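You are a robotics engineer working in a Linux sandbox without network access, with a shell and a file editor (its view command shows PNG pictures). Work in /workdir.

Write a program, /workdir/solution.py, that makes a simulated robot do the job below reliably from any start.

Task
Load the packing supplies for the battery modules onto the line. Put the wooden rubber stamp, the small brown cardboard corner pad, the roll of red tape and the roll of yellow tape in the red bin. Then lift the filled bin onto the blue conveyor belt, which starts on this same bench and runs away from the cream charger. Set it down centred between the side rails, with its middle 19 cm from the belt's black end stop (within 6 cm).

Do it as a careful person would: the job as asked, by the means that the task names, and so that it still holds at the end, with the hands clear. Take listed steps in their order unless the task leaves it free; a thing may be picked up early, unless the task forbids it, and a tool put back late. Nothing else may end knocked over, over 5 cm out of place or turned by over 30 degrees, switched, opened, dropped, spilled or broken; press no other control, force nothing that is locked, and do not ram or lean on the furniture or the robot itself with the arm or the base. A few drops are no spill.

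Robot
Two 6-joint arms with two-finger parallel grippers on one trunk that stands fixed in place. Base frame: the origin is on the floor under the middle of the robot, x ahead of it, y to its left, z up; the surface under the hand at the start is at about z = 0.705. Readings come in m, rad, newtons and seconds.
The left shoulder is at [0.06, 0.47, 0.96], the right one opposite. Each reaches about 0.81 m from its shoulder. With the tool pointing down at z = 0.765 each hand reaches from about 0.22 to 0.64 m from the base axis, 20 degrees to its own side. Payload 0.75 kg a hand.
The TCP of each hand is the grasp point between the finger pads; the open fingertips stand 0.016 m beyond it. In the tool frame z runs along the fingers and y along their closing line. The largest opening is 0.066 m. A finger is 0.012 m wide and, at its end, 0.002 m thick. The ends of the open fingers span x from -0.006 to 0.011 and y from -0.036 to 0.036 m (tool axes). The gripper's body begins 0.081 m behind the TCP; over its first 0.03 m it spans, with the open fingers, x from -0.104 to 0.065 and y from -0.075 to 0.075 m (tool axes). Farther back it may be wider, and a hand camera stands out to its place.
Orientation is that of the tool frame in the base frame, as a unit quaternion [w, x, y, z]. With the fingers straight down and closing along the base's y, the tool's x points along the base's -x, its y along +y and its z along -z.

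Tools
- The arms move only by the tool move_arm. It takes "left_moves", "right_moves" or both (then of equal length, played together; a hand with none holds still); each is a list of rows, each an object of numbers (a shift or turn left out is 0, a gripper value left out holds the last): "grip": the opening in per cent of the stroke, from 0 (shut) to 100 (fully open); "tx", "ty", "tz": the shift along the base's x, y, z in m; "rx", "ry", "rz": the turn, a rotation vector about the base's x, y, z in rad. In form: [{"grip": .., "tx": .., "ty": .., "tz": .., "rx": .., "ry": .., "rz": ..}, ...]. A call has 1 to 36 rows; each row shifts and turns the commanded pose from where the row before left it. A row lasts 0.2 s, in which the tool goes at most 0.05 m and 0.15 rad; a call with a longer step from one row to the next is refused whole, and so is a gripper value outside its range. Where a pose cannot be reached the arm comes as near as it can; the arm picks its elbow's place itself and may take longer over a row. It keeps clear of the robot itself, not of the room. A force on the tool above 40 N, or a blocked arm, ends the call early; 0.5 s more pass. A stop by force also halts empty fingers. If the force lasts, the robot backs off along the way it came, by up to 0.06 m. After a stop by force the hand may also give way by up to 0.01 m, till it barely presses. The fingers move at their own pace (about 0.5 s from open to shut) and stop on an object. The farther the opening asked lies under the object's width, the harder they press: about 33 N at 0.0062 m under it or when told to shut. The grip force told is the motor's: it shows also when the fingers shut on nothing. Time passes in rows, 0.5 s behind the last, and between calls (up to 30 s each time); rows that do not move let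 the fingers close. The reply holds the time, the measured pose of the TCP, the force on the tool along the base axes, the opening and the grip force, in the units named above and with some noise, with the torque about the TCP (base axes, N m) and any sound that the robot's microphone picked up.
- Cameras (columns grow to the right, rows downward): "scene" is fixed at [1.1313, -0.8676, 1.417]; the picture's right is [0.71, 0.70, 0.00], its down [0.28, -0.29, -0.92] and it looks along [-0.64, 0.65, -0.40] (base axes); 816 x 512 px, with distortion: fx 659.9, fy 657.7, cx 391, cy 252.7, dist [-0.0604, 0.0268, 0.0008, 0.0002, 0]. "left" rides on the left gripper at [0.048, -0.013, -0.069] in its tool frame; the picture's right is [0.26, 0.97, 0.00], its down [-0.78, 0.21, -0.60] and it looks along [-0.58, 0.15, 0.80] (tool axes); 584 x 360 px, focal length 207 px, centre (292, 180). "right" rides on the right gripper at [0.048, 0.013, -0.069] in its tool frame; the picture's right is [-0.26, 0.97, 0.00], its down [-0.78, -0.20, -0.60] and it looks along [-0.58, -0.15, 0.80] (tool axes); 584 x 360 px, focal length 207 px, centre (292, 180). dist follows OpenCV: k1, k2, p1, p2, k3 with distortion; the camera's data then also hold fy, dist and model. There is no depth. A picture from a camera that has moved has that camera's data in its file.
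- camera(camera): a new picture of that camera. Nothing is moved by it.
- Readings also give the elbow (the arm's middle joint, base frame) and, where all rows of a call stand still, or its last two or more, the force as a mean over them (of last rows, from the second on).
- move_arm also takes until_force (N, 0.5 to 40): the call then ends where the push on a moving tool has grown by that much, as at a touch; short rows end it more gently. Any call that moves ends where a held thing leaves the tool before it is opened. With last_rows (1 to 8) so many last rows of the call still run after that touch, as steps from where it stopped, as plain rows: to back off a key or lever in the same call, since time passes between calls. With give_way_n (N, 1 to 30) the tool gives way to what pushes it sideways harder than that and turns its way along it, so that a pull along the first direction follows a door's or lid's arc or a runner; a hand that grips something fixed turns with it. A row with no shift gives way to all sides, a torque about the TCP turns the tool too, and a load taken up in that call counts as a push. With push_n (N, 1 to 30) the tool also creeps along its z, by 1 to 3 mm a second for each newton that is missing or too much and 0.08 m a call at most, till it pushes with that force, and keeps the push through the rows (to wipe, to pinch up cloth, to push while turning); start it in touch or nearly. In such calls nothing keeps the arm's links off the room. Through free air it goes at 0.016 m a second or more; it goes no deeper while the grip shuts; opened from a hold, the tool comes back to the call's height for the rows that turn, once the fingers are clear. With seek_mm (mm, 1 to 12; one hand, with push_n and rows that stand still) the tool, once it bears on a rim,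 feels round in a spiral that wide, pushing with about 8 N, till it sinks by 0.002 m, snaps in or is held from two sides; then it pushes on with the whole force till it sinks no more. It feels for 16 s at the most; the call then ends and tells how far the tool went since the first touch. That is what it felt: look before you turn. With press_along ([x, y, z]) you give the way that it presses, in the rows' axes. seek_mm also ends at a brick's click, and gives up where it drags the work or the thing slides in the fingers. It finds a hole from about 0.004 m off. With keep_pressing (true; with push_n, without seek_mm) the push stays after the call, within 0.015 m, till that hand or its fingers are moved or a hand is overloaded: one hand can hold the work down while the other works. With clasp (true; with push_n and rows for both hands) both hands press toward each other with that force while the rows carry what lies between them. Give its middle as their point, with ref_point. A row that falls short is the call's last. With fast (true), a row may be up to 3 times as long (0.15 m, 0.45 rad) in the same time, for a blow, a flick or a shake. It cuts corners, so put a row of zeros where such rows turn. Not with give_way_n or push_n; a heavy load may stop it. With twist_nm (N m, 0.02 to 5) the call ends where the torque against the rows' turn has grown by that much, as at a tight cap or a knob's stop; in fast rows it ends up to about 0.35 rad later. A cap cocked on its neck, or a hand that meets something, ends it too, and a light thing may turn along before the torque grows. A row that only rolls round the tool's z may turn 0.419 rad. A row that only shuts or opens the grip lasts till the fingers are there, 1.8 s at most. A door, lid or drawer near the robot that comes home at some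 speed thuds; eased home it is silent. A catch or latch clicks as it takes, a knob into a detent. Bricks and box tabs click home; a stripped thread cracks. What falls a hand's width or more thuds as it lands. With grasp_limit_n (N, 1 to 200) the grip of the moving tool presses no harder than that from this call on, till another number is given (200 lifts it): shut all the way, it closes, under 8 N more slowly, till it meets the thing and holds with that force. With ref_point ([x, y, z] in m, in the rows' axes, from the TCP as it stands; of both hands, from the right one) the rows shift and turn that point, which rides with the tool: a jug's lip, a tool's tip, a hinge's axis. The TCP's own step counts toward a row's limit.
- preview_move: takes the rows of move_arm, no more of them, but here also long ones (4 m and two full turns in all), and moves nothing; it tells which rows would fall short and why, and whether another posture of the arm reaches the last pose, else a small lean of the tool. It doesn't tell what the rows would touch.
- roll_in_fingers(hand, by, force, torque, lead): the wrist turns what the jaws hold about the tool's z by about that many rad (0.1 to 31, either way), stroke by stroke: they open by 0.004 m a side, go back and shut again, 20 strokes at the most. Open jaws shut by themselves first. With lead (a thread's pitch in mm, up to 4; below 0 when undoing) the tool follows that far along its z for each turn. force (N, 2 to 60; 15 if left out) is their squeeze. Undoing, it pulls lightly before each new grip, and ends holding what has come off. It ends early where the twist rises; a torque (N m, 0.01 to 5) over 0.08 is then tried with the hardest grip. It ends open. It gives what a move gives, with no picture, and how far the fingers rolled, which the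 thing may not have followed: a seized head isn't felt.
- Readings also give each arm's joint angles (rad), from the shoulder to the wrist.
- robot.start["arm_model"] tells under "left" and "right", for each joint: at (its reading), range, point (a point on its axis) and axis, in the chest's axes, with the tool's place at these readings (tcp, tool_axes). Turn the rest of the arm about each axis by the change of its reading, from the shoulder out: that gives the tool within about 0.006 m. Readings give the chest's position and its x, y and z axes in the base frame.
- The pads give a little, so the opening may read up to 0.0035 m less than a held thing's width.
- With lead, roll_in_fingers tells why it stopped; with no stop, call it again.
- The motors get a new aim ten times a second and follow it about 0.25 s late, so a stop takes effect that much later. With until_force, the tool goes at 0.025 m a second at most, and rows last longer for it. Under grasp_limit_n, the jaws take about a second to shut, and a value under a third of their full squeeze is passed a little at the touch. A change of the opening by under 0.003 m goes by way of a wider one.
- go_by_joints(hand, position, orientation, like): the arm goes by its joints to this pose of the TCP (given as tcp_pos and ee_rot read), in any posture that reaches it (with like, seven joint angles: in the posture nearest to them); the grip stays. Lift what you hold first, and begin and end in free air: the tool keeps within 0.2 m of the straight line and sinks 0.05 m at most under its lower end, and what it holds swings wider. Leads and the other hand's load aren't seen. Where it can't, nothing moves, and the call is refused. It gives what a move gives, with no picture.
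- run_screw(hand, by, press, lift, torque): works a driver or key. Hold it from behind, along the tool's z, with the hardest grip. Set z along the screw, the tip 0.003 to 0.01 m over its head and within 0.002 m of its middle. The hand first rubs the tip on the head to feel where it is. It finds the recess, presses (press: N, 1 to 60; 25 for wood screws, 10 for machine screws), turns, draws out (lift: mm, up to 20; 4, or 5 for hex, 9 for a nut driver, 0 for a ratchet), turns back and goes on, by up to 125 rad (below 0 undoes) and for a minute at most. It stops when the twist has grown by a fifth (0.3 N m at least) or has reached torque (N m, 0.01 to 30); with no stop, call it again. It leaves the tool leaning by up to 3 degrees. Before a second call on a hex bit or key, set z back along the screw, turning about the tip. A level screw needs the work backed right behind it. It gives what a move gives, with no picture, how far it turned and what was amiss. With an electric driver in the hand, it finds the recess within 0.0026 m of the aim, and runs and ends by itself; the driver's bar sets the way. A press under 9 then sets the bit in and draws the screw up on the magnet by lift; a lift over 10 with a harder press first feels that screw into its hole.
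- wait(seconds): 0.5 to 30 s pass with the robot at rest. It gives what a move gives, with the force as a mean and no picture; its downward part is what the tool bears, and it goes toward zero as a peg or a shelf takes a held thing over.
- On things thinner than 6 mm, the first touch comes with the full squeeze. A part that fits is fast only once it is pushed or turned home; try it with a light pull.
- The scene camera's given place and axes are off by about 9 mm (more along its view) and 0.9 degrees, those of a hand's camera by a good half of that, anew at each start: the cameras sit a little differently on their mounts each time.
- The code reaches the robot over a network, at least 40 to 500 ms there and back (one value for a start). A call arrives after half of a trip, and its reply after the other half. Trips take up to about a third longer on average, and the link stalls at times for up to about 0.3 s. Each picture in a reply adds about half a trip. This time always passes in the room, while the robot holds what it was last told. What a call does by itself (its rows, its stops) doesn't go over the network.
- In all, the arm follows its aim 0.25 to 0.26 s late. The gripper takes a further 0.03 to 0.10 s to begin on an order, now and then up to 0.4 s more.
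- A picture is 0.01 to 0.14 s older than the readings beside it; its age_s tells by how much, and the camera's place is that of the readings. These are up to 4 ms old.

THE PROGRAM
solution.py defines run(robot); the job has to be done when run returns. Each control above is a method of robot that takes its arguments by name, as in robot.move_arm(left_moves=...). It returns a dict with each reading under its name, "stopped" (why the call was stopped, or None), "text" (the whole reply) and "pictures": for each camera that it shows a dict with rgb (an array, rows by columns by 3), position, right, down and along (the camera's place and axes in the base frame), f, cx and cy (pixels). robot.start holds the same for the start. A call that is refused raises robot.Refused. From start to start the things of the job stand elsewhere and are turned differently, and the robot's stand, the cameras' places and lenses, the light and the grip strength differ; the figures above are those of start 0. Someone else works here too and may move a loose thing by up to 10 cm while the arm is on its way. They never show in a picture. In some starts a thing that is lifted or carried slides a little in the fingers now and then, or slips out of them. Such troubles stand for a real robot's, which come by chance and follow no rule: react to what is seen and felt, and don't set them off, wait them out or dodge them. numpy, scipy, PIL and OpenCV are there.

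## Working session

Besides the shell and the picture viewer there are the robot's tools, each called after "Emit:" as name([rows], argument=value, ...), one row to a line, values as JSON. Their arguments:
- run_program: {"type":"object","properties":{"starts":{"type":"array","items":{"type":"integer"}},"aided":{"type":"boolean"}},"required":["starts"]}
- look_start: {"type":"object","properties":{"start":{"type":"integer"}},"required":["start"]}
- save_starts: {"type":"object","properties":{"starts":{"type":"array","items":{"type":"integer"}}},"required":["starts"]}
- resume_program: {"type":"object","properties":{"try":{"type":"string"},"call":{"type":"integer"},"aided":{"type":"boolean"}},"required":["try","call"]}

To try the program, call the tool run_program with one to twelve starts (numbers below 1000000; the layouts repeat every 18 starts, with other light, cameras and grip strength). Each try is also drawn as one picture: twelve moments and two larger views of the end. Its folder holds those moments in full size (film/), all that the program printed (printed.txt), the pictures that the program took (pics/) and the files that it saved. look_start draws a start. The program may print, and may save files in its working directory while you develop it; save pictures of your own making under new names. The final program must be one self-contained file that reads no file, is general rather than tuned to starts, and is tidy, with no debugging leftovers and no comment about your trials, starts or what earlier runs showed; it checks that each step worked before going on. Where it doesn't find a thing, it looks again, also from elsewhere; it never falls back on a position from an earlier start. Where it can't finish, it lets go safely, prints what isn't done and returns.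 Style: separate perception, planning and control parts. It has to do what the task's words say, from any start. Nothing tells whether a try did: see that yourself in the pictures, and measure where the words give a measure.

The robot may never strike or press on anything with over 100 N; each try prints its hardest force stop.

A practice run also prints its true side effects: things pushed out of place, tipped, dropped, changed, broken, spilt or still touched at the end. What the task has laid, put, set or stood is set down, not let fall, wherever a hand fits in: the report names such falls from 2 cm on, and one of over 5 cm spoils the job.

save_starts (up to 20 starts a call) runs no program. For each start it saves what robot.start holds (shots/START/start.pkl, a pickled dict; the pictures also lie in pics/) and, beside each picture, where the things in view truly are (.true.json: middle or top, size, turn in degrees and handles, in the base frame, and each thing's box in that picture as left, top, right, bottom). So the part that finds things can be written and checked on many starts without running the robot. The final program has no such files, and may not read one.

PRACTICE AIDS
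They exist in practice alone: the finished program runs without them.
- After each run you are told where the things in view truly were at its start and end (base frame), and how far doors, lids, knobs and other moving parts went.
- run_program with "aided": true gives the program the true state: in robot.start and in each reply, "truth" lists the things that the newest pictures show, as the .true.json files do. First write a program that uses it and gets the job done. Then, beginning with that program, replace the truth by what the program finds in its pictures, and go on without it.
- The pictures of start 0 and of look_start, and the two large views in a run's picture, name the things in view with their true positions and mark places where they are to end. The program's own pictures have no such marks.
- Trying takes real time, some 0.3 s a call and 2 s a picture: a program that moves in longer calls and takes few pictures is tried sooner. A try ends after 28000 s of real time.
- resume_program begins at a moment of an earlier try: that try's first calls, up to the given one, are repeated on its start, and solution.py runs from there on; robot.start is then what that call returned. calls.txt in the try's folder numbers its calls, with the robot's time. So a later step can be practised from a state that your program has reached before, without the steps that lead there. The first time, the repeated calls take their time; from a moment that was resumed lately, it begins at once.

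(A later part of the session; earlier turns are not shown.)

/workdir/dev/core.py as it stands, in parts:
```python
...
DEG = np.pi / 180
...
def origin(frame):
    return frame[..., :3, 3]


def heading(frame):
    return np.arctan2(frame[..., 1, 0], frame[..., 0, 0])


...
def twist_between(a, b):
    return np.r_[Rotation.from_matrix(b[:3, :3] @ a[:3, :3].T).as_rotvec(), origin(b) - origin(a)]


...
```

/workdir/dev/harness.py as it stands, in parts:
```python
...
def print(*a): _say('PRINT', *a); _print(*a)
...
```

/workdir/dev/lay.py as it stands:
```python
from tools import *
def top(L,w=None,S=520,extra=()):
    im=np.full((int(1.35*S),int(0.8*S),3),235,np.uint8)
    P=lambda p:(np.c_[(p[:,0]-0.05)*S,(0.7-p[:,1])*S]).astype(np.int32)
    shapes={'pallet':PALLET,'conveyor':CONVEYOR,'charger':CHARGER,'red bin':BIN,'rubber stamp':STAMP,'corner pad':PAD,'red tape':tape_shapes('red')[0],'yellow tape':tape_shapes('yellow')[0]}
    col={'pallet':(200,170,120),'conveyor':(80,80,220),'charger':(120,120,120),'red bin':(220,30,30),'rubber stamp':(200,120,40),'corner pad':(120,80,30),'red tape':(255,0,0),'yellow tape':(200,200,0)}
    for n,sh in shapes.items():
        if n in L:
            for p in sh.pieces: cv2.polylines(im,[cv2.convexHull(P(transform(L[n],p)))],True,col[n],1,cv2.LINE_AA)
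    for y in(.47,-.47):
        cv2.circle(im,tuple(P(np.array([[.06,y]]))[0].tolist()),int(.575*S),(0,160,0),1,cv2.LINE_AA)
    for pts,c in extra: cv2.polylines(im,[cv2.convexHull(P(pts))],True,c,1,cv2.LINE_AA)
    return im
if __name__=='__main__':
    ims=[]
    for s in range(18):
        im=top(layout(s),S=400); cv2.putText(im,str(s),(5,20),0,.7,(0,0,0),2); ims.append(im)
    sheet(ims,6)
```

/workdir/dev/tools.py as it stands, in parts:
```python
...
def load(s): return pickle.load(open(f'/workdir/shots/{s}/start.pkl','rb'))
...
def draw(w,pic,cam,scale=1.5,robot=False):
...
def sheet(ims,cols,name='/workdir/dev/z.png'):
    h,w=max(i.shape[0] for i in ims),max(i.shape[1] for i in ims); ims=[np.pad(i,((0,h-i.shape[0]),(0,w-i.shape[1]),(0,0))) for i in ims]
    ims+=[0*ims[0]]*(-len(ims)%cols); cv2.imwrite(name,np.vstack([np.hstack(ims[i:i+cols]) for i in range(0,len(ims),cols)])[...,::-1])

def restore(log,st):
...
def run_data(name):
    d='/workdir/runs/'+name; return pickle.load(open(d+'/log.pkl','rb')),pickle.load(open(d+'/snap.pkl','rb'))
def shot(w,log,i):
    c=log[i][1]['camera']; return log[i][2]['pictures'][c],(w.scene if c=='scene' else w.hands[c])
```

```bash
cd /workdir/dev/parts; sed -n 346,700p c_perception.py
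```

```text
    def tool(self):
        return self._kinematics()[0]

    @property
    def frame(self):
        return self.tool @ self.mount

    def jacobians(self):
        jacobian = self._kinematics()[1].copy()
        jacobian[3:] += np.cross(jacobian[:3].T, origin(self.frame) - origin(self.tool)).T
        return {self.bias: jacobian, self.drift: jacobian}

    def parts(self):
        """The gripper and the arm, as things that may stand in a camera's way."""
        shoulder, elbow, _, wrist = self._kinematics()[2][1:5]
        block = box(*[(-0.04, 0.04)] * 3)
        links = Shape(bulk=[np.vstack([a + block, b + block]) for a, b in ((shoulder, elbow), (elbow, wrist))])
        return [Gripper(self), Thing("arm", links, frame=np.eye(4))]

    def calibrate(self, pictures):
        """Find the camera's colour cast, and its place on the gripper from the open fingers in its pictures."""
        self.white = white_of(pictures)
        camera = FixedCamera(self.mount, self.white)
        view = View(dict(pictures[0], rgb=np.max([picture["rgb"] for picture in pictures], axis=0)), camera)
        fingers = Thing("fingertips", fingertip_shape(), frame=np.eye(4))
        estimator = Estimator({camera: sigmas(0.3, 0.3, 4, 4)})
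        shifts = combinations(*[steps(0.0135, 0.0015)] * 3)
        best = shifts[np.argmax(view.contrast(view.outline(fingers)[0], pose(-shifts), 0.001))]
        estimator.shift(np.r_[0, 0, 0, best])
        estimator.fit(view, [fingers], [], (6, 4, 3, 2))
        self.mount = camera.frame


class World:
    """All that is known about the room, kept up to date from pictures."""
    NEWLY_FOUND = sigmas(0.1, 10, 50, 1)
    SET_DOWN = sigmas(0.5, 8, 8, 1)
    IN_HAND = sigmas(5, 3, 6, 8)
    LOOSE_CREEP = sigmas(0.02, 0.7, 1.2, 0.1)
    FIXED_CREEP = sigmas(0.005, 0.03, 0.2, 0.02)

    def __init__(self, start):
        self.hands = {side: Hand(side, start) for side in ("left", "right")}
        picture = start["pictures"]["scene"]
        self.scene = FixedCamera(stated_frame(picture), white_of([picture]))
        self.pallet = Thing("pallet", PALLET, loose=False)
        self.conveyor = Thing("conveyor", CONVEYOR, loose=False, area=LEFT_PART)
        self.charger = Thing("charger", CHARGER, loose=False, area=RIGHT_PART)
        self.bin = Thing("red bin", BIN)
        self.supplies = [Thing("rubber stamp", *STAMP_FORMS), Thing("corner pad", PAD, PAD_ON_EDGE),
                         Thing("red tape", *tape_shapes("red")), Thing("yellow tape", *tape_shapes("yellow"))]
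        self.things = [self.bin, self.pallet, self.conveyor, self.charger, *self.supplies]
        self._robot, self._votes_for_turning = [], 0
        self._doubt()

    def _doubt(self):
        """Keep the estimates, but trust them no more than at the start."""
        blocks = {self.scene: sigmas(0.9, 0.9, 12, 12), **{thing: self.NEWLY_FOUND for thing in self.things}}
        for hand in self.hands.values():
            blocks.update({hand.bias: hand.BIAS_SIGMA, hand.drift: hand.DRIFT_SIGMA})
        self.estimator = Estimator(blocks)

    # ---- What is where

    def placed(self, *leave_out):
        return [thing for thing in self.things if thing.frame is not None and thing not in leave_out]

    def is_in_bin(self, thing):
        if thing.frame is None or self.bin.frame is None or thing is self.bin:
            return False
        x, y, z = origin(inv(self.bin.frame) @ thing.frame)
        return abs(x) < BIN_X and abs(y) < BIN_Y and -0.01 < z < BIN_HEIGHT - 0.02

    @property
    def bin_is_full(self):
        return all(self.is_in_bin(item) for item in self.supplies)

    def riding_on(self, thing):
        """The thing and all that goes where it goes."""
        return [thing] + [item for item in self.supplies if thing is self.bin and self.is_in_bin(item)]

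    def floor_at(self, xy, thing):
        """The height at which the thing would rest with its middle at each xy."""
        floor = np.full(np.shape(xy)[:-1], BENCH_Z + PALLET_HEIGHT * (self.pallet.frame is None))
        for other in self.placed(*self.riding_on(thing)):
            bears_supplies = not other.missing and (other is self.bin or other.shape.is_flat)
            if not other.loose or (bears_supplies and thing in self.supplies):
                piece = other.pieces()[-1 if other is self.bin else other.shape.body_count * (other is self.charger)]
                up = other.frame[:3, 2]
                top = ((piece @ up).max() - xy @ up[:2]) / up[2]
                floor = np.where(footprint_distance(piece, xy) < 0, np.maximum(floor, top), floor)
        return floor if thing.loose else np.full_like(floor, BENCH_Z)

    def move(self, thing, frame):
        riders = self.riding_on(thing)[1:]
        for rider in riders:
            rider.frame = frame @ inv(thing.frame) @ rider.frame
        thing.frame = frame

    def read(self, reading):
        for hand in self.hands.values():
            hand.read(reading)
            if hand.held:
                self.move(hand.held, hand.tool @ hand.hold)

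    def take(self, hand, thing):
        hand.held, hand.hold, hand.taken_from = thing, inv(hand.tool) @ thing.frame, thing.frame

    def let_go(self, hand):
        """The held thing comes to rest on what lies under it."""
        thing, hand.held = hand.held, None
        self._settle(thing)

    def _settle(self, thing):
        position = origin(thing.frame)
        self.move(thing, level_pose((*position[:2], self.floor_at(position[:2], thing)), heading(thing.frame)))
        for rider in self.riding_on(thing):
            self.estimator.fade(rider, 0, self.SET_DOWN)

    # ---- Pictures

    def digest(self, picture, camera, focus=None):
        """Bring the camera and the things into line with a picture; the focus is searched for with more care."""
        carried = [rider for hand in self.hands.values() if hand.held for rider in self.riding_on(hand.held)]
        packed = {item: inv(self.bin.frame) @ item.frame for item in self.riding_on(self.bin)[1:]}
        landmarks = [thing for thing in self.placed(focus, *carried, *self.supplies) if not thing.missing]
        view = self._orient(picture, camera, landmarks, commit=False)
        for thing in self.things:
            if thing in self.supplies and self.pallet.frame is None:
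                break
            if thing in packed:
                thing.frame = self.bin.frame @ packed[thing]
            thing.seen = thing is focus if thing in carried else self._track(view, thing, thing is focus)
            if thing.seen and thing not in landmarks and thing not in self.supplies:
                landmarks.append(thing)
                self.estimator.fit(view, landmarks, self._screens(), (9, 6), commit=False)
        self.estimator.fit(view, [thing for thing in self.things if thing.seen], self._screens(), (5, 3, 2, 2))
        for item, place in packed.items():
            if not item.seen:
                item.frame = self.bin.frame @ place
        if self.bin.seen and self.bin not in carried:
            self._tell_front_from_back(view)
        return view

    def digest_survey(self, shots, overview):
        """Make out the room from readings with their pictures and cameras; the overview is the newest of them.

        The things are sought a second time, when the cameras are known, and the charger that may hide some of them.
        """
        for order in ([overview, *shots], [overview, *shots, overview]):
            self._doubt()
            for thing in self.placed(self.charger):
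                thing.forget()
            for reading, picture, camera in order:
                self.read(reading)
                self.digest(picture, camera)

    def _tell_front_from_back(self, view):
        """The bin's outline is much the same either way round, but only its back is red all over."""
        turned = self.bin.frame @ pose(turn=np.pi * Z)
        as_is, if_turned = (view.flaws(transform(frame, BIN_BACK_PROBES), "red", self._screens_for(self.bin))
                            for frame in (self.bin.frame, turned))
        self._votes_for_turning = max(self._votes_for_turning + as_is - if_turned, -5)
        if self._votes_for_turning > 8:
            self.bin.frame, self._votes_for_turning = turned, -5

    def digest_carried_bin(self, picture, hand):
        """Measure how the bin hangs in the hand. Its wall stays between the fingers; a poor fit changes nothing."""
        before = {thing: inv(self.bin.frame) @ thing.frame for thing in self.riding_on(self.bin)}
        self._age(self.scene)
        edges = View(picture, self.scene).outline(self.bin, self._screens())[0]
        slips = combinations(steps(30 * DEG, 3 * DEG), steps(9 * DEG, 3 * DEG), steps(0.02, 0.01))
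        moves = raised(turned_about(origin(hand.tool), slips[:, :2] @ self.bin.frame[:3, :2].T), slips[:, 2])
        scores = View(picture, self.scene).contrast(edges, moves, 0.005) - norm(slips * (0.5, 0.8, 5), axis=1)
        self.bin.frame = moves[scores.argmax()] @ self.bin.frame
        self.estimator.fade(self.bin, 0, self.IN_HAND)
        if self.digest(picture, self.scene, self.bin).evidence(self.bin, self._screens())[1] > 0.55:
            hold = inv(hand.tool) @ self.bin.frame
            across = origin(inv(hold))[0]
            hand.hold = hold @ pose((across - np.copysign(BIN_WALL_X, across)) * X)
        for thing, place in before.items():
            thing.frame = hand.tool @ hand.hold @ place

    def digest_stray_bin(self, shots):
        """Find the bin near its last place at any tilt, from pictures and their cameras that show it together."""
        fixtures = [thing for thing in self.placed() if not thing.loose]
        views = [self._orient(picture, camera, fixtures) for picture, camera in shots]
        screens = [other for other in self._screens() if other not in self.riding_on(self.bin)]
        trial = fit_freely(views, self.bin, screens)
        shown, agreed = np.transpose([view.evidence(trial, screens) for view in views])
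        if shown @ agreed > max(0.45, 0.72 * shown.sum()):
            self.move(self.bin, trial.frame)
            self.bin.missing = False
            self.estimator.fade(self.bin, 0, self.IN_HAND)
            for view in views:
                self.estimator.fit(view, [self.bin], screens, (5, 3, 2))
            if slope(self.bin.frame) < 4 * DEG:
                self._settle(self.bin)

    def _screens(self):
        return [thing for thing in self.placed() if not thing.missing] + self._robot

    def _orient(self, picture, camera, landmarks, commit=True):
        """A view of the picture, with its camera brought into line with the landmarks."""
        view = View(picture, camera)
        self._age(camera)
        if landmarks and camera is not self.scene:
            self._aim(view, landmarks)
        self.estimator.fit(view, landmarks, self._screens(), (9, 6, 4), commit)
        return view

    def _age(self, camera):
        """Let what is known grow a little stale, and the hand's error change with its posture."""
        self._robot = [part for hand in self.hands.values() for part in hand.parts()]
        for thing in self.placed():
            self.estimator.fade(thing, 1, self.LOOSE_CREEP if thing.loose else self.FIXED_CREEP)
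        if camera is not self.scene:
            keep = np.exp(-norm(camera.angles - camera.angles_at_look) - 0.02)
            self.estimator.fade(camera.drift, keep, np.sqrt(1 - keep ** 2) * camera.DRIFT_SIGMA)
            camera.drift.angles, camera.angles_at_look = keep * camera.drift.angles, camera.angles

    def _aim(self, view, landmarks):
        """While the camera's direction is poorly known, try out turns of it."""
        span = 3 * self.estimator.uncertainty(view.camera)[:3].max()
        if span > 3.5 * DEG:
            turns = combinations(*[steps(min(span, 9 * DEG), DEG)] * 3)
            moves = turned_about(view.eye, -turns)
            outlines = [view.outline(thing, self._screens())[0] for thing in landmarks]
            score = sum(view.contrast(edges, moves, 0.006) * np.sqrt(len(edges.points)) for edges in outlines)
            self.estimator.explain(view.camera, np.r_[turns[np.argmax(score - norm(turns, axis=1))], 0, 0, 0])

    def _track(self, view, thing, wanted):
        """Find the thing near its last place, else anywhere in the picture; tell whether it is seen.

        What has been seen in the bin is looked for only there, and is not missed: shade and other things may hide it.
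        """
        shown, packed = 0.0, self.is_in_bin(thing) and not thing.missing
        if thing.frame is not None:
            shown, agreed = view.evidence(thing, self._screens())
            if not thing.missing and not wanted and (shown < 0.4 or agreed > 0.5):
                return shown > 0.1 and agreed > 0.5
            spread = 24 * DEG if thing.loose else 0
            _, trial = self._search(view, thing, thing.shape, thing.frame, 0.024, spread, self._screens())
            in_sight, agreed = view.evidence(trial, self._screens_for(thing))
            if in_sight > (0.5 if thing.missing else 0.15) and agreed > 0.6 and not thing.is_ruled_out_at(trial.frame):
                twist, thing.missing = twist_between(thing.frame, trial.frame), False
                self.estimator.fade(thing, 1, abs(twist) / 2)
                self.estimator.shift(self.estimator.spread({thing: twist[None]})[0])
                return True
            if not thing.missing and shown < 0.15:
                return False
        trial = self._detect(view, thing, thing.forms if wanted and thing.missing else [thing.shape])
        if trial and (self.is_in_bin(trial) or not packed):
            thing.shape, thing.frame, thing.missing = trial.shape, trial.frame, False
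            self.estimator.fade(thing, 0, self.NEWLY_FOUND)
            return True
        thing.missing |= shown > 0.5 and thing.loose and not packed
        return False

    def _screens_for(self, thing):
        return [other for other in self._screens() if other is not thing]

    def _detect(self, view, thing, forms):
        """The best place for the thing in the whole picture, if any; a known supply moves only on a clear sighting."""
        screens, best, best_score = self._screens_for(thing), None, 0.22
        yaw = 0.0 if thing.frame is None else heading(thing.frame)
        least_agreement = 0.85 if thing in self.supplies and thing.frame is not None else 0.65
        for shape in forms:
            radius = 0.028 if thing in self.supplies else 0.09
            for seed in self._seeds(view, thing, shape, radius, screens):
                spread = np.pi / shape.symmetry if thing.loose else 10 * DEG
                score, trial = self._search(view, thing, shape, level_pose(seed, yaw), radius, spread)
                if score > 0.15 and not thing.is_ruled_out_at(trial.frame):
                    shown, agreed = view.evidence(trial, screens)
                    score = view.contrast(view.outline(trial, screens)[0], np.eye(4)[None])[0] * np.sqrt(shown)
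                    colouring = view.colouring(shape, trial.frame, screens)
                    score *= np.sqrt(colouring)
                    credible = colouring > 0.42 and agreed > least_agreement and shown * agreed > shape.proof
                    if credible and score > best_score:
                        best, best_score = trial, score
        return best

    def _seeds(self, view, thing, shape, spacing, screens):
        """Places, a spacing apart, where the picture has the colour that the shape would have there."""
        xy = combinations(*(np.arange(*limits, 0.008) for limits in thing.area))
        places = np.c_[xy, self.floor_at(xy, thing)]
        score = view.colouring(shape, pose(places))
        places, seeds = places[np.argsort(-score)[:(score > 0.4).sum()]], []
        if thing in self.supplies:
            places = places[view.unhidden(places + shape.height * Z, screens)]
        while len(places) and len(seeds) < 60:
            seeds.append(places[0])
            places = places[norm(places - places[0], axis=1) > spacing]
        return seeds

    def _search(self, view, thing, shape, frame, radius, spread, screens=()):
        """Slide and turn the shape on its floor, in ever finer steps, to where its outline fits best.

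        Of yaws that fit alike, the one that a known thing last had wins.
        """
        cell, loyalty = min(radius / 6, 0.01), 0.04 * (thing.frame is not None)
        screens = [other for other in screens if other is not thing]
        for _ in range(3):
            shifts = combinations(steps(radius, cell), steps(radius, cell), [0])
            shifts = shifts[norm(shifts, axis=1) < radius * 1.05]
            angle = 1.4 * cell / shape.radius
            best = -np.inf, frame
            for yaw in sorted(steps(spread + angle / 2, angle), key=abs) if shape.symmetry < 24 else [0]:
                turned = turned_about(origin(frame), yaw * Z) @ frame
                edges = view.outline(Thing(thing.name, shape, frame=turned), screens, whole=not screens)[0]
                scores = view.contrast(edges, pose(shifts), 0.7 * cell)
                scores = scores - 0.3 * norm(shifts, axis=1) - loyalty * abs(yaw)
                if scores.max() > best[0]:
                    best = scores.max(), pose(shifts[scores.argmax()]) @ turned
            frame, radius, spread, cell = best[1], 1.2 * cell, 0.7 * angle, cell / 2.5
            if best[0] < 0.15:
                break
        return best[0], Thing(thing.name, shape, frame=frame)
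```

```bash
cd /workdir/dev; cat tools.py; echo ------; cat t21.py; echo -----; cat rp.py; echo ----; cat sub.py
```

```text
import pickle, json, time, sys, numpy as np, cv2
import core
from core import *
np.set_printoptions(suppress=True,precision=3,linewidth=180)
def load(s): return pickle.load(open(f'/workdir/shots/{s}/start.pkl','rb'))
def parse(T,out=None):
    out={} if out is None else out
    tapes=[]
    for t in T:
        n=t['name']
        if 'loading' in n: out['conveyor']=pose((*t['top'][:2],BENCH_Z)); out['charger']=pose((t['top'][0],t['top'][1]-0.92,BENCH_Z))
        if 'centre' not in t or 'size' not in t: continue
        F=level_pose(np.r_[t['centre'][:2],t['foot_top_z'][0]],np.radians(t['yaw']-(90 if 'pallet' in n else 0)))
        k='pallet' if 'pallet' in n else 'red bin' if 'bin' in n else 'rubber stamp' if 'stamp' in n else 'corner pad' if 'pad' in n else ('yellow tape' if F[2,3]>0.75 else 'red tape') if 'tape' in n else None
        if k: out[k]=F
    return out
def layout(s):
    out={}
    for c in('scene','left','right'): parse(json.load(open(f'/workdir/shots/{s%18}/pics/000_{c}.true.json'))['things'],out)
    if 'pallet' not in out: out['pallet']=pose((out['yellow tape'][0,3]+0.06,out['yellow tape'][1,3]+0.17,BENCH_Z))
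    if 'conveyor' not in out: out['conveyor']=pose((0.515,0.47,BENCH_Z)); out['charger']=pose((0.515,-0.45,BENCH_Z))
    return out
def errors(w,L,only=False):
    o=[]
    for t in w.things:
        if only and not t.seen: continue
        if t.frame is None or t.name not in L: o.append(t.name.split()[-1][:3]+' --'); continue
        e=twist_between(L[t.name],t.frame); k=t.shape.symmetry; y=wrap(e[2]*k)/k/DEG*(k<24)
        o.append('%s%s(%.0f,%.0f,%.0f;%.0f)'%(t.name.split()[0][:3] if 'tape' in t.name else t.name.split()[-1][:3],'?' if t.missing else '*' if t.seen else '',*(e[3:]*1e3),y))
    return ' '.join(o)
def draw(w,pic,cam,scale=1.5,robot=False):
    v=View(pic,cam); im=cv2.resize(pic['rgb'],None,fx=scale,fy=scale,interpolation=cv2.INTER_CUBIC)
    for t in w.placed()+(w._robot if robot else []):
        e=v.outline(t,w._screens())[0] if t.shape.cue or len(t.shape.marks) else None
        if e is None:
            P=transform(t.frame,t.shape.creases[:,0]); q=v.project(P); q=q[v.holds(q)]; ok=np.ones(len(q),int)*2
        elif len(e.points): q=e.pixels; ok=v.match(e,3)[1]
        else: continue
        for p,o in zip(q,ok): cv2.circle(im,tuple(np.round(((p+.5)*scale-.5)*8).astype(int)),9,[(255,0,255),(0,255,0),(0,200,255)][int(o)],-1,shift=3)
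    return im
def sheet(ims,cols,name='/workdir/dev/z.png'):
    h,w=max(i.shape[0] for i in ims),max(i.shape[1] for i in ims); ims=[np.pad(i,((0,h-i.shape[0]),(0,w-i.shape[1]),(0,0))) for i in ims]
    ims+=[0*ims[0]]*(-len(ims)%cols); cv2.imwrite(name,np.vstack([np.hstack(ims[i:i+cols]) for i in range(0,len(ims),cols)])[...,::-1])

def restore(log,st):
    w=World(log[0][2])
    for t in w.things: k,t.frame,t.missing=st['things'][t.name]; t.shape=t.forms[k]
    w.scene.frame=st['scene']; w.estimator.covariance=st['cov'].astype(float)
    for s,h in w.hands.items():
        h.bias.angles,h.drift.angles,h.mount,h.white,h.hold,held,h.angles,h.opening=st['hands'][s]; h.angles_at_look=h.angles
        h.held=next((t for t in w.things if t.name==held),None)
    w._robot=[p for h in w.hands.values() for p in h.parts()]
    return w
def run_data(name):
    d='/workdir/runs/'+name; return pickle.load(open(d+'/log.pkl','rb')),pickle.load(open(d+'/snap.pkl','rb'))
def shot(w,log,i):
    c=log[i][1]['camera']; return log[i][2]['pictures'][c],(w.scene if c=='scene' else w.hands[c])
------
from t4 import *
import t4,io,contextlib,re
t4.top=lambda *a,**k:None
def one(a):
    b=io.StringIO()
    with contextlib.redirect_stdout(b): sim(int(a.rstrip('f')),a[-1]=='f')
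    o=[]
    for l in b.getvalue().split('\n'):
        if 'NO ' in l: o.append(l.strip())
        elif 'SLIDE' in l: o.append('S')
        elif '->' in l:
            m=re.match(r'\s+(.{6}) (\w) *([\d.]+)',l); g=re.findall(r'gap *(-?\d+)',l)
            o.append('%s%s%s'%(m.group(1)[:3]+':',m.group(2),m.group(3))+('/g%s%s'%(g[1],re.sub(r'\s+',',',re.search(r'\[ *(.*?) +\S+\]',l).group(1).replace('.','')).join('[]')) if '[' in l else ''))
    print(a,' '.join(o),flush=True)
if __name__=='__main__':
    for a in sys.argv[1:]: one(a)
-----
"""replay a run with the code that it ran; snapshot the world after given calls"""
import pickle,sys,copy,numpy as np,cv2
from tools import sheet,layout
class Done(BaseException): pass
class Fake:
    class Refused(Exception): pass
    def __init__(s,log,stop): s.log=log; s.i=0; s.start=log[0][2]; s.stop=stop
    def __getattr__(s,n):
        def f(**k):
            s.i+=1
            if s.i>s.stop: raise Done()
            if s.log[s.i][0]!=n: print('DIVERGED at',s.i,n,s.log[s.i][0]); raise Done()
            return s.log[s.i][2]
        return f
def load(run,s,own=True):
    d=f'/workdir/runs/{int(run):03d}_start{s}/'; G={}
    exec(open(d+'solution.py').read() if own else open('/workdir/dev/core.py').read()+'\n'+open('/workdir/dev/harness.py').read(),G)
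    G['_TRUE'].update(layout(s)); G['_print']=lambda *a:None
    return G,pickle.load(open(d+'log.pkl','rb'))
def overlay(G,w,pic,cam,things=None,box=None,scale=3,wire=()):
    v=G['View'](pic,cam); im=cv2.resize(pic['rgb'],None,fx=scale,fy=scale,interpolation=cv2.INTER_CUBIC); allq=[]
    for t in things or w.placed():
        e=v.outline(t,w._screens())[0]
        if not len(e.points): continue
        ok=v.match(e,3)[1]; allq.append(e.pixels)
        for p,o in zip(e.pixels,ok): cv2.circle(im,tuple(np.round(((p+.5)*scale-.5)*8).astype(int)),10,[(255,0,255),(0,255,0)][int(o)],-1,shift=3)
    for t in wire:
        q=v.project(G['transform'](t.frame,t.shape.creases[:,0]))
        for p in q[v.holds(q)]: cv2.circle(im,tuple(np.round(((p+.5)*scale-.5)*8).astype(int)),8,(0,220,255),-1,shift=3)
    if box=='auto' and allq:
        q=np.vstack(allq); box=(*np.maximum(q.min(0)-25,0),*(q.max(0)+25))
    if box and box!='auto': x0,y0,x1,y1=(int(b*scale) for b in box); im=im[y0:y1,x0:x1]
    return im
def play(run,s,hooks,own=True):
    G,log=load(run,s,own); old=G['World'].digest
    def dig(w,pic,cam,focus=None):
        r=old(w,pic,cam,focus); i=len(G['_LOG'])-1
        if i in hooks: hooks[i](G,w,pic,cam)
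        return r
    G['World'].digest=dig
    j=G['Job'](G['_Rob'](Fake(log,max(hooks))))
    try: j.do()
    except Done: pass
    return G,j,log
----
def sub(f,a,b):
    f={'g':'a_geometry','m':'b_models','p':'c_perception','l':'d_planning','c':'e_control','j':'f_job'}[f]; f=f'/workdir/dev/parts/{f}.py'
    s=open(f).read(); assert s.count(a)==1,(s.count(a),a); open(f,'w').write(s.replace(a,b))
```

```bash
cd /workdir/dev; cat t4.py; cat brief.py; cat > t30.py <<'E'
from tools import *
log,snap=run_data('018_start69')
for i in sorted(snap):
    F=snap[i]['things']['red bin'][1]; print(i, origin(F), heading(F)/DEG, snap[i]['things']['red bin'][2])
ims=[]
for i in (19,23,26,29):
    w=restore(log,snap[i]); ims.append(draw(w,*shot(w,log,i),scale=1.3))
sheet(ims,2)
E
export OMP_NUM_THREADS=1; python t30.py
```

```text
from tools import *
from lay import top
def tw(s):
    st=load(s); L=layout(s); w=World(st)
    for t in w.things: t.frame=L[t.name].copy(); t.missing=False
    return w
def desc(w,h,T,room,op,floor):
    p=posture(h,T); e=settings_of(h,T)
    return '(%.2f,%.2f) yaw%4.0f lean%3.0f tilt%3.0f d%.3f bend%3.0f roll%3.0f spin%4.0f gap%3.0f'%(*e[:2],*(e[3:]/DEG),p[0],*(np.array(p[1:])/DEG),1e3*room.clearance(T,gripper_shape(h.sign,op).skin,floor))
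def sim(s,flip=False):
    w=tw(s); w.bin.frame=w.bin.frame@level_pose((0,0,0),np.pi*flip); t0=time.time(); print('== layout',s)
    def carry():
        p=plan_bin_grip(w)
        if p.grip is None: print('  NO BIN PLAN'); return False
        g,fr,c=plan_carry(w,p.hand,p.grip[None],np.zeros(1)); room=Room(w,*w.riding_on(w.bin))
        gaps=room.clearance(fr,BIN.skin); k=abs(fr[:,2,3]-fr[:,2,3].max())<1e-6
        print('  bin %s %.1f'%(p.hand.side[0],p.cost),desc(w,p.hand,w.bin.frame@g,Room(w,w.bin),BIN.handle.opening,0),'| lift %.3f gap %.0f turn %.0f dmax %.3f'%(fr[:,2,3].max()-.771,gaps[k].min()*1e3,wrap(heading(fr[-1])-heading(fr[0]))/DEG,posture(p.hand,fr@g)[0].max()),origin(g).round(3).tolist())
        w.move(w.bin,fr[-1]); return True
    carry()
    for it in w.supplies:
        for leg in range(3):
            tr=Transfer(w,it); p=tr.pick()
            if not np.isfinite(p.cost) and it.shape is PAD:
                t1=time.time(); q=tr.slide(); print('  SLIDE',q.hand and q.hand.side,q.cost,q.shift,'%.0fs'%(time.time()-t1))
                if q.hand: it.frame=pose(q.shift)@it.frame; p=tr.pick()
            if not np.isfinite(p.cost): print('  NO PLAN',it.name); break
            room=Room(w,it); op=it.shape.handle.opening; a=desc(w,p.hand,it.frame@p.grip,room,op,it.frame[2,3])
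            p.hand.hold=inv(p.grip); F=tr.place(p.hand)[0]; it.frame=F
            print('  %-6s %s %4.1f'%(it.name[:6],p.hand.side[0],p.cost),a,'->',desc(w,p.hand,F@p.grip,room,op,F[2,3]),((origin(F)-origin(w.bin.frame))*1e3).round() if w.is_in_bin(it) else '')
            if w.is_in_bin(it): break
    im=top({t.name:t.frame for t in w.things},S=400)
    carry(); print('  %.0fs'%(time.time()-t0),flush=True); return im
if __name__=='__main__':
    for a in sys.argv[1:]: sim(int(a.rstrip('f')),a[-1]=='f')
import sys,re,glob
def brief(d,lvl):
    print('==',d)
    for l in open(d+'/trace.txt'):
        l=l.rstrip()
        if 'PRINT' in l or 'STOP' in l or 'ound' in l or 'heard' in l: print(l[:170])
        elif 'descend' in l:
            e=[float(x) for x in re.search(r'err \((.*?)\)',l).group(1).split(',')]; f=[float(x) for x in re.search(r'F \((.*?)\)',l).group(1).split(',')]
            if max(map(abs,e))>(6 if lvl else 8) or f[2]>24: print(l.strip()[:130])
        elif lvl and l.startswith(('  pick','  place','  slide')):
            k=l.split('cost')[0]
            last[0],o=(k,l),last[0]
            if o and o[0]!=k: print(o[1])
    if lvl and last[0]: print(last[0][1]); last[0]=None
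last=[None]
lvl=int(sys.argv[1])
for a in sys.argv[2:]:
    for d in sorted(glob.glob(f'/workdir/runs/{a}*')): brief(d,lvl)
16 [0.586 0.025 0.772] 91.61439570152035 False
19 [0.589 0.023 0.772] 91.4850221186842 False
23 [0.59  0.041 0.772] 89.75616612126196 False
26 [0.591 0.041 0.772] 89.62004123408116 False
29 [0.659 0.04  0.772] 89.53225293234622 False
```

View /workdir/dev/z.png

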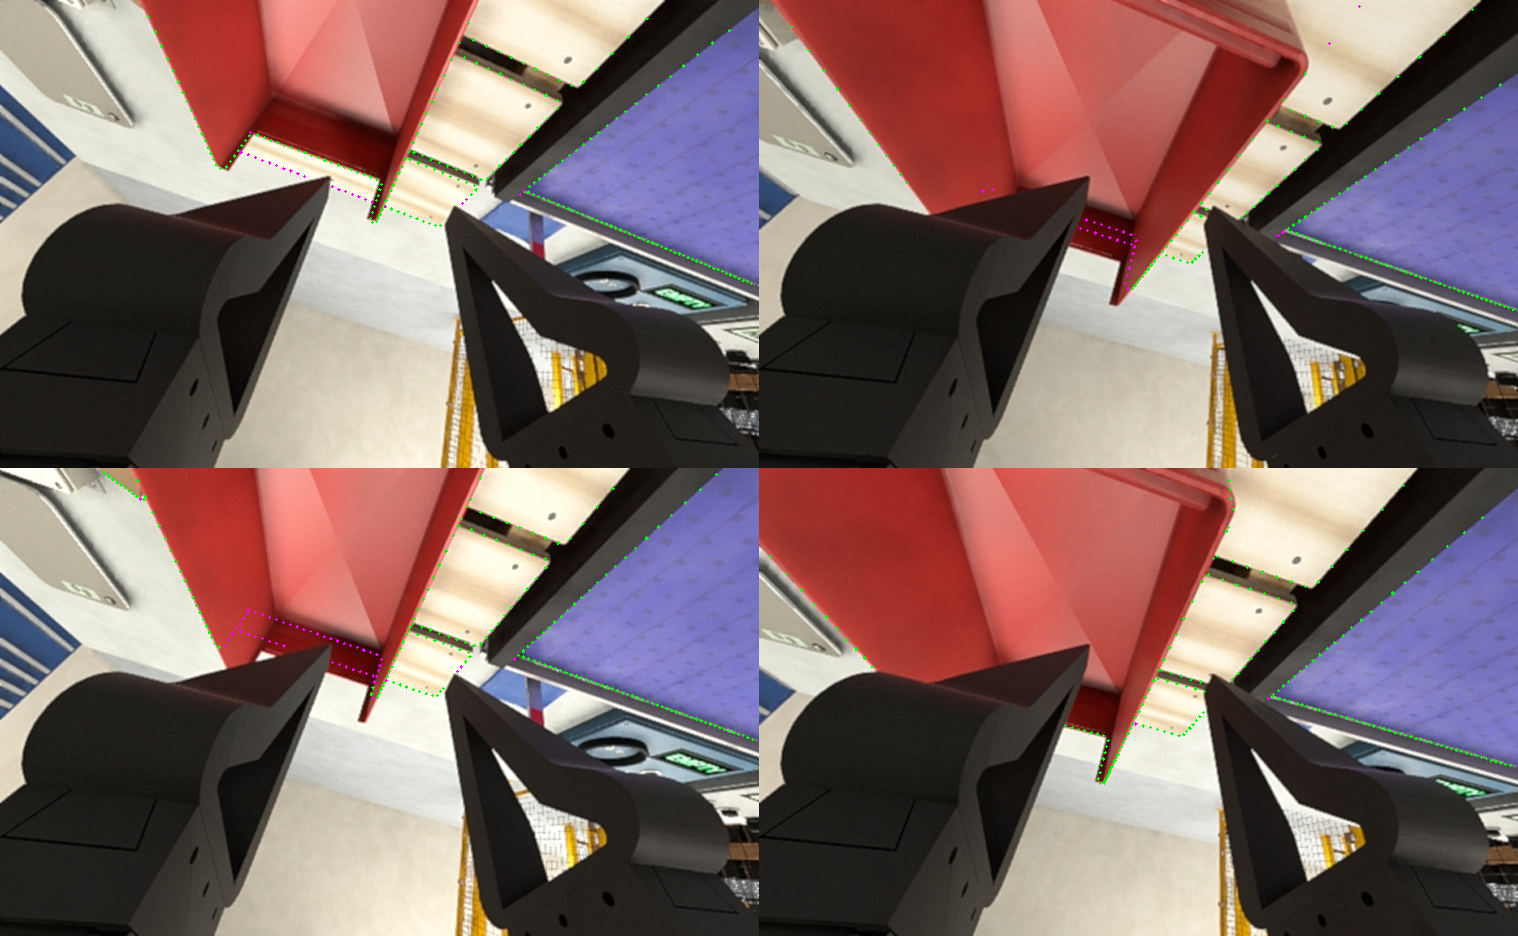

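```bash
cd /workdir/dev; export OMP_NUM_THREADS=1; cat > moves.py <<'E'
from tools import *
import glob,os
for d in sorted(glob.glob('/workdir/runs/*')):
    if not os.path.exists(d+'/snap.pkl'): continue
    try: snap=pickle.load(open(d+'/snap.pkl','rb'))
    except Exception as e: continue
    prev=None
    for i in sorted(snap):
        s=snap[i]
        if prev is not None:
            for n,(k,F,m) in s['things'].items():
                G=prev['things'][n][1]
                if F is None or G is None: continue
                if any(h[5] in (n,'red bin') for st in (s,prev) for h in st['hands'].values()): continue
                e=twist_between(G,F)
                if norm(e[3:])>0.025: print(os.path.basename(d),i,n,origin(G),'->',origin(F),'d %.3f yaw %.0f'%(norm(e[3:5]),e[2]/DEG*(not 'tape' in n)), 'form',k)
        prev=s
E
python moves.py; grep -h "bin in hand" /workdir/runs/018*/trace.txt | awk 'NR%4==1' | head -40
```

```text
011_start10 41 rubber stamp [ 0.375 -0.131  0.771] -> [ 0.609 -0.492  0.755] d 0.430 yaw 16 form 1
011_start10 47 rubber stamp [ 0.609 -0.491  0.755] -> [ 0.37  -0.13   0.769] d 0.433 yaw -15 form 0
013_start18 87 rubber stamp [ 0.496 -0.225  0.722] -> [ 0.519 -0.504  0.756] d 0.280 yaw 57 form 1
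013_start18 132 rubber stamp [ 0.537 -0.509  0.756] -> [0.327 0.116 0.775] d 0.660 yaw -18 form 0
013_start18 140 corner pad [ 0.462 -0.213  0.703] -> [ 0.385 -0.218  0.705] d 0.077 yaw 1 form 0
013_start18 153 corner pad [ 0.384 -0.217  0.704] -> [ 0.309 -0.235  0.704] d 0.077 yaw 0 form 0
013_start22 82 rubber stamp [0.36  0.009 0.77 ] -> [ 0.432 -0.147  0.77 ] d 0.172 yaw 141 form 1
013_start22 93 corner pad [ 0.457 -0.216  0.703] -> [ 0.384 -0.254  0.703] d 0.082 yaw -1 form 0
013_start22 104 rubber stamp [ 0.432 -0.147  0.77 ] -> [0.355 0.016 0.77 ] d 0.179 yaw -146 form 1
013_start22 120 rubber stamp [0.357 0.014 0.77 ] -> [ 0.596 -0.458  0.756] d 0.529 yaw -44 form 1
013_start22 127 rubber stamp [ 0.595 -0.458  0.756] -> [0.358 0.012 0.77 ] d 0.526 yaw 45 form 1
013_start22 159 rubber stamp [0.358 0.012 0.77 ] -> [ 0.57  -0.503  0.755] d 0.557 yaw -9 form 1
013_start22 164 rubber stamp [ 0.569 -0.503  0.755] -> [0.358 0.012 0.77 ] d 0.556 yaw 10 form 1
016_start25 72 corner pad [ 0.425 -0.221  0.704] -> [ 0.354 -0.239  0.704] d 0.073 yaw 0 form 0
016_start26 68 corner pad [ 0.602 -0.164  0.704] -> [ 0.435 -0.176  0.704] d 0.168 yaw 3 form 0
016_start26 182 yellow tape [ 0.362 -0.009  0.771] -> [ 0.395 -0.05   0.769] d 0.052 yaw -0 form 0
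016_start29 90 corner pad [ 0.566 -0.206  0.703] -> [ 0.512 -0.199  0.705] d 0.054 yaw -3 form 0
016_start29 102 corner pad [ 0.512 -0.2    0.704] -> [ 0.616 -0.221  0.704] d 0.106 yaw -1 form 0
016_start32 67 corner pad [ 0.422 -0.236  0.704] -> [ 0.309 -0.233  0.704] d 0.113 yaw -0 form 0
016_start33 96 corner pad [ 0.676 -0.235  0.703] -> [ 0.626 -0.235  0.703] d 0.050 yaw 0 form 0
016_start33 306 red tape [0.444 0.165 0.775] -> [0.317 0.236 0.705] d 0.146 yaw 0 form 1
017_start37 23 red bin [0.494 0.069 0.771] -> [0.545 0.055 0.769] d 0.052 yaw 1 form 0
017_start38 21 red bin [0.435 0.111 0.772] -> [0.446 0.087 0.772] d 0.027 yaw 3 form 0
017_start38 26 red bin [0.448 0.087 0.772] -> [0.485 0.095 0.772] d 0.038 yaw -0 form 0
017_start38 80 corner pad [ 0.409 -0.325  0.704] -> [ 0.372 -0.324  0.704] d 0.037 yaw 0 form 0
017_start39 68 corner pad [ 0.506 -0.234  0.704] -> [ 0.393 -0.233  0.704] d 0.113 yaw 0 form 0
017_start39 94 corner pad [ 0.356 -0.018  0.769] -> [ 0.389 -0.083  0.769] d 0.073 yaw -4 form 0
017_start40 64 red bin [0.44  0.148 0.769] -> [0.544 0.148 0.769] d 0.104 yaw -0 form 0
017_start41 72 corner pad [ 0.661 -0.283  0.704] -> [ 0.738 -0.31   0.705] d 0.081 yaw -1 form 0
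017_start42 24 red bin [0.456 0.078 0.771] -> [0.494 0.088 0.771] d 0.039 yaw -1 form 0
017_start51 94 corner pad [ 0.674 -0.233  0.704] -> [ 0.459 -0.23   0.704] d 0.215 yaw 1 form 0
017_start51 122 corner pad [ 0.493 -0.086  0.77 ] -> [ 0.482 -0.044  0.77 ] d 0.044 yaw 1 form 0
018_start43 93 corner pad [ 0.385 -0.016  0.771] -> [ 0.486 -0.011  0.77 ] d 0.101 yaw 11 form 0
018_start43 117 corner pad [ 0.487 -0.01   0.77 ] -> [ 0.454 -0.018  0.77 ] d 0.033 yaw 0 form 0
018_start44 68 corner pad [ 0.607 -0.165  0.704] -> [ 0.443 -0.181  0.704] d 0.165 yaw 2 form 0
018_start46 22 red bin [0.435 0.066 0.772] -> [0.493 0.093 0.771] d 0.064 yaw 0 form 0
018_start47 22 red bin [0.581 0.052 0.771] -> [0.58  0.119 0.769] d 0.067 yaw 4 form 0
018_start47 125 corner pad [ 0.565 -0.206  0.704] -> [ 0.598 -0.237  0.704] d 0.046 yaw -0 form 0
018_start48 22 red bin [0.498 0.127 0.772] -> [0.52  0.065 0.771] d 0.065 yaw 1 form 0
018_start48 91 corner pad [ 0.568 -0.223  0.705] -> [ 0.401 -0.235  0.705] d 0.168 yaw 5 form 0
018_start48 223 yellow tape [ 0.375 -0.056  0.772] -> [ 0.404 -0.053  0.77 ] d 0.029 yaw -0 form 0
018_start50 72 corner pad [ 0.421 -0.238  0.704] -> [ 0.32  -0.23   0.704] d 0.102 yaw 18 form 0
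018_start69 29 red bin [0.591 0.041 0.772] -> [0.659 0.04  0.772] d 0.068 yaw -0 form 0
      bin in hand tilt (1.9,-0.4) z 0.783 grip (-80,1,86)
      bin in hand tilt (1.4,-0.8) z 0.772 grip (-80,3,101)
      bin in hand tilt (0.5,-0.5) z 0.804 grip (-80,-1,105)
      bin in hand tilt (2.2,-3.0) z 0.781 grip (-79,5,82)
      bin in hand tilt (-0.7,-1.3) z 0.804 grip (-80,6,83)
      bin in hand tilt (0.2,0.4) z 0.810 grip (-80,0,85)
      bin in hand tilt (0.2,0.4) z 0.797 grip (80,3,85)
      bin in hand tilt (-0.1,0.0) z 0.790 grip (79,3,89)
      bin in hand tilt (0.3,-1.1) z 0.837 grip (-80,-4,85)
      bin in hand tilt (0.4,-0.0) z 0.780 grip (-79,-6,89)
      bin in hand tilt (0.6,-3.5) z 0.776 grip (80,-6,85)
      bin in hand tilt (0.1,-0.2) z 0.804 grip (80,-2,86)
      bin in hand tilt (1.2,-0.8) z 0.773 grip (-80,-3,87)
      bin in hand tilt (0.9,-1.7) z 0.775 grip (-80,-3,85)
      bin in hand tilt (-0.8,-0.1) z 0.840 grip (-80,-4,83)
      bin in hand tilt (2.1,-3.6) z 0.784 grip (-80,5,95)
      bin in hand tilt (-0.0,-2.6) z 0.804 grip (-80,1,85)
      bin in hand tilt (0.2,0.5) z 0.812 grip (-80,-4,84)
      bin in hand tilt (2.2,-0.3) z 0.781 grip (-80,-1,87)
      bin in hand tilt (0.4,0.5) z 0.816 grip (-80,0,83)
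      bin in hand tilt (-0.6,-0.4) z 0.846 grip (-80,-1,85)
      bin in hand tilt (-0.0,-0.1) z 0.783 grip (-80,-6,87)
      bin in hand tilt (1.8,-4.2) z 0.778 grip (-80,2,82)
      bin in hand tilt (0.2,-0.2) z 0.806 grip (-80,-2,85)
      bin in hand tilt (5.2,0.5) z 0.767 grip (-80,-1,84)
      bin in hand tilt (-1.5,-1.1) z 0.793 grip (-80,3,85)
      bin in hand tilt (0.4,-2.0) z 0.773 grip (-80,-1,87)
      bin in hand tilt (0.4,-0.1) z 0.868 grip (-80,-7,88)
```

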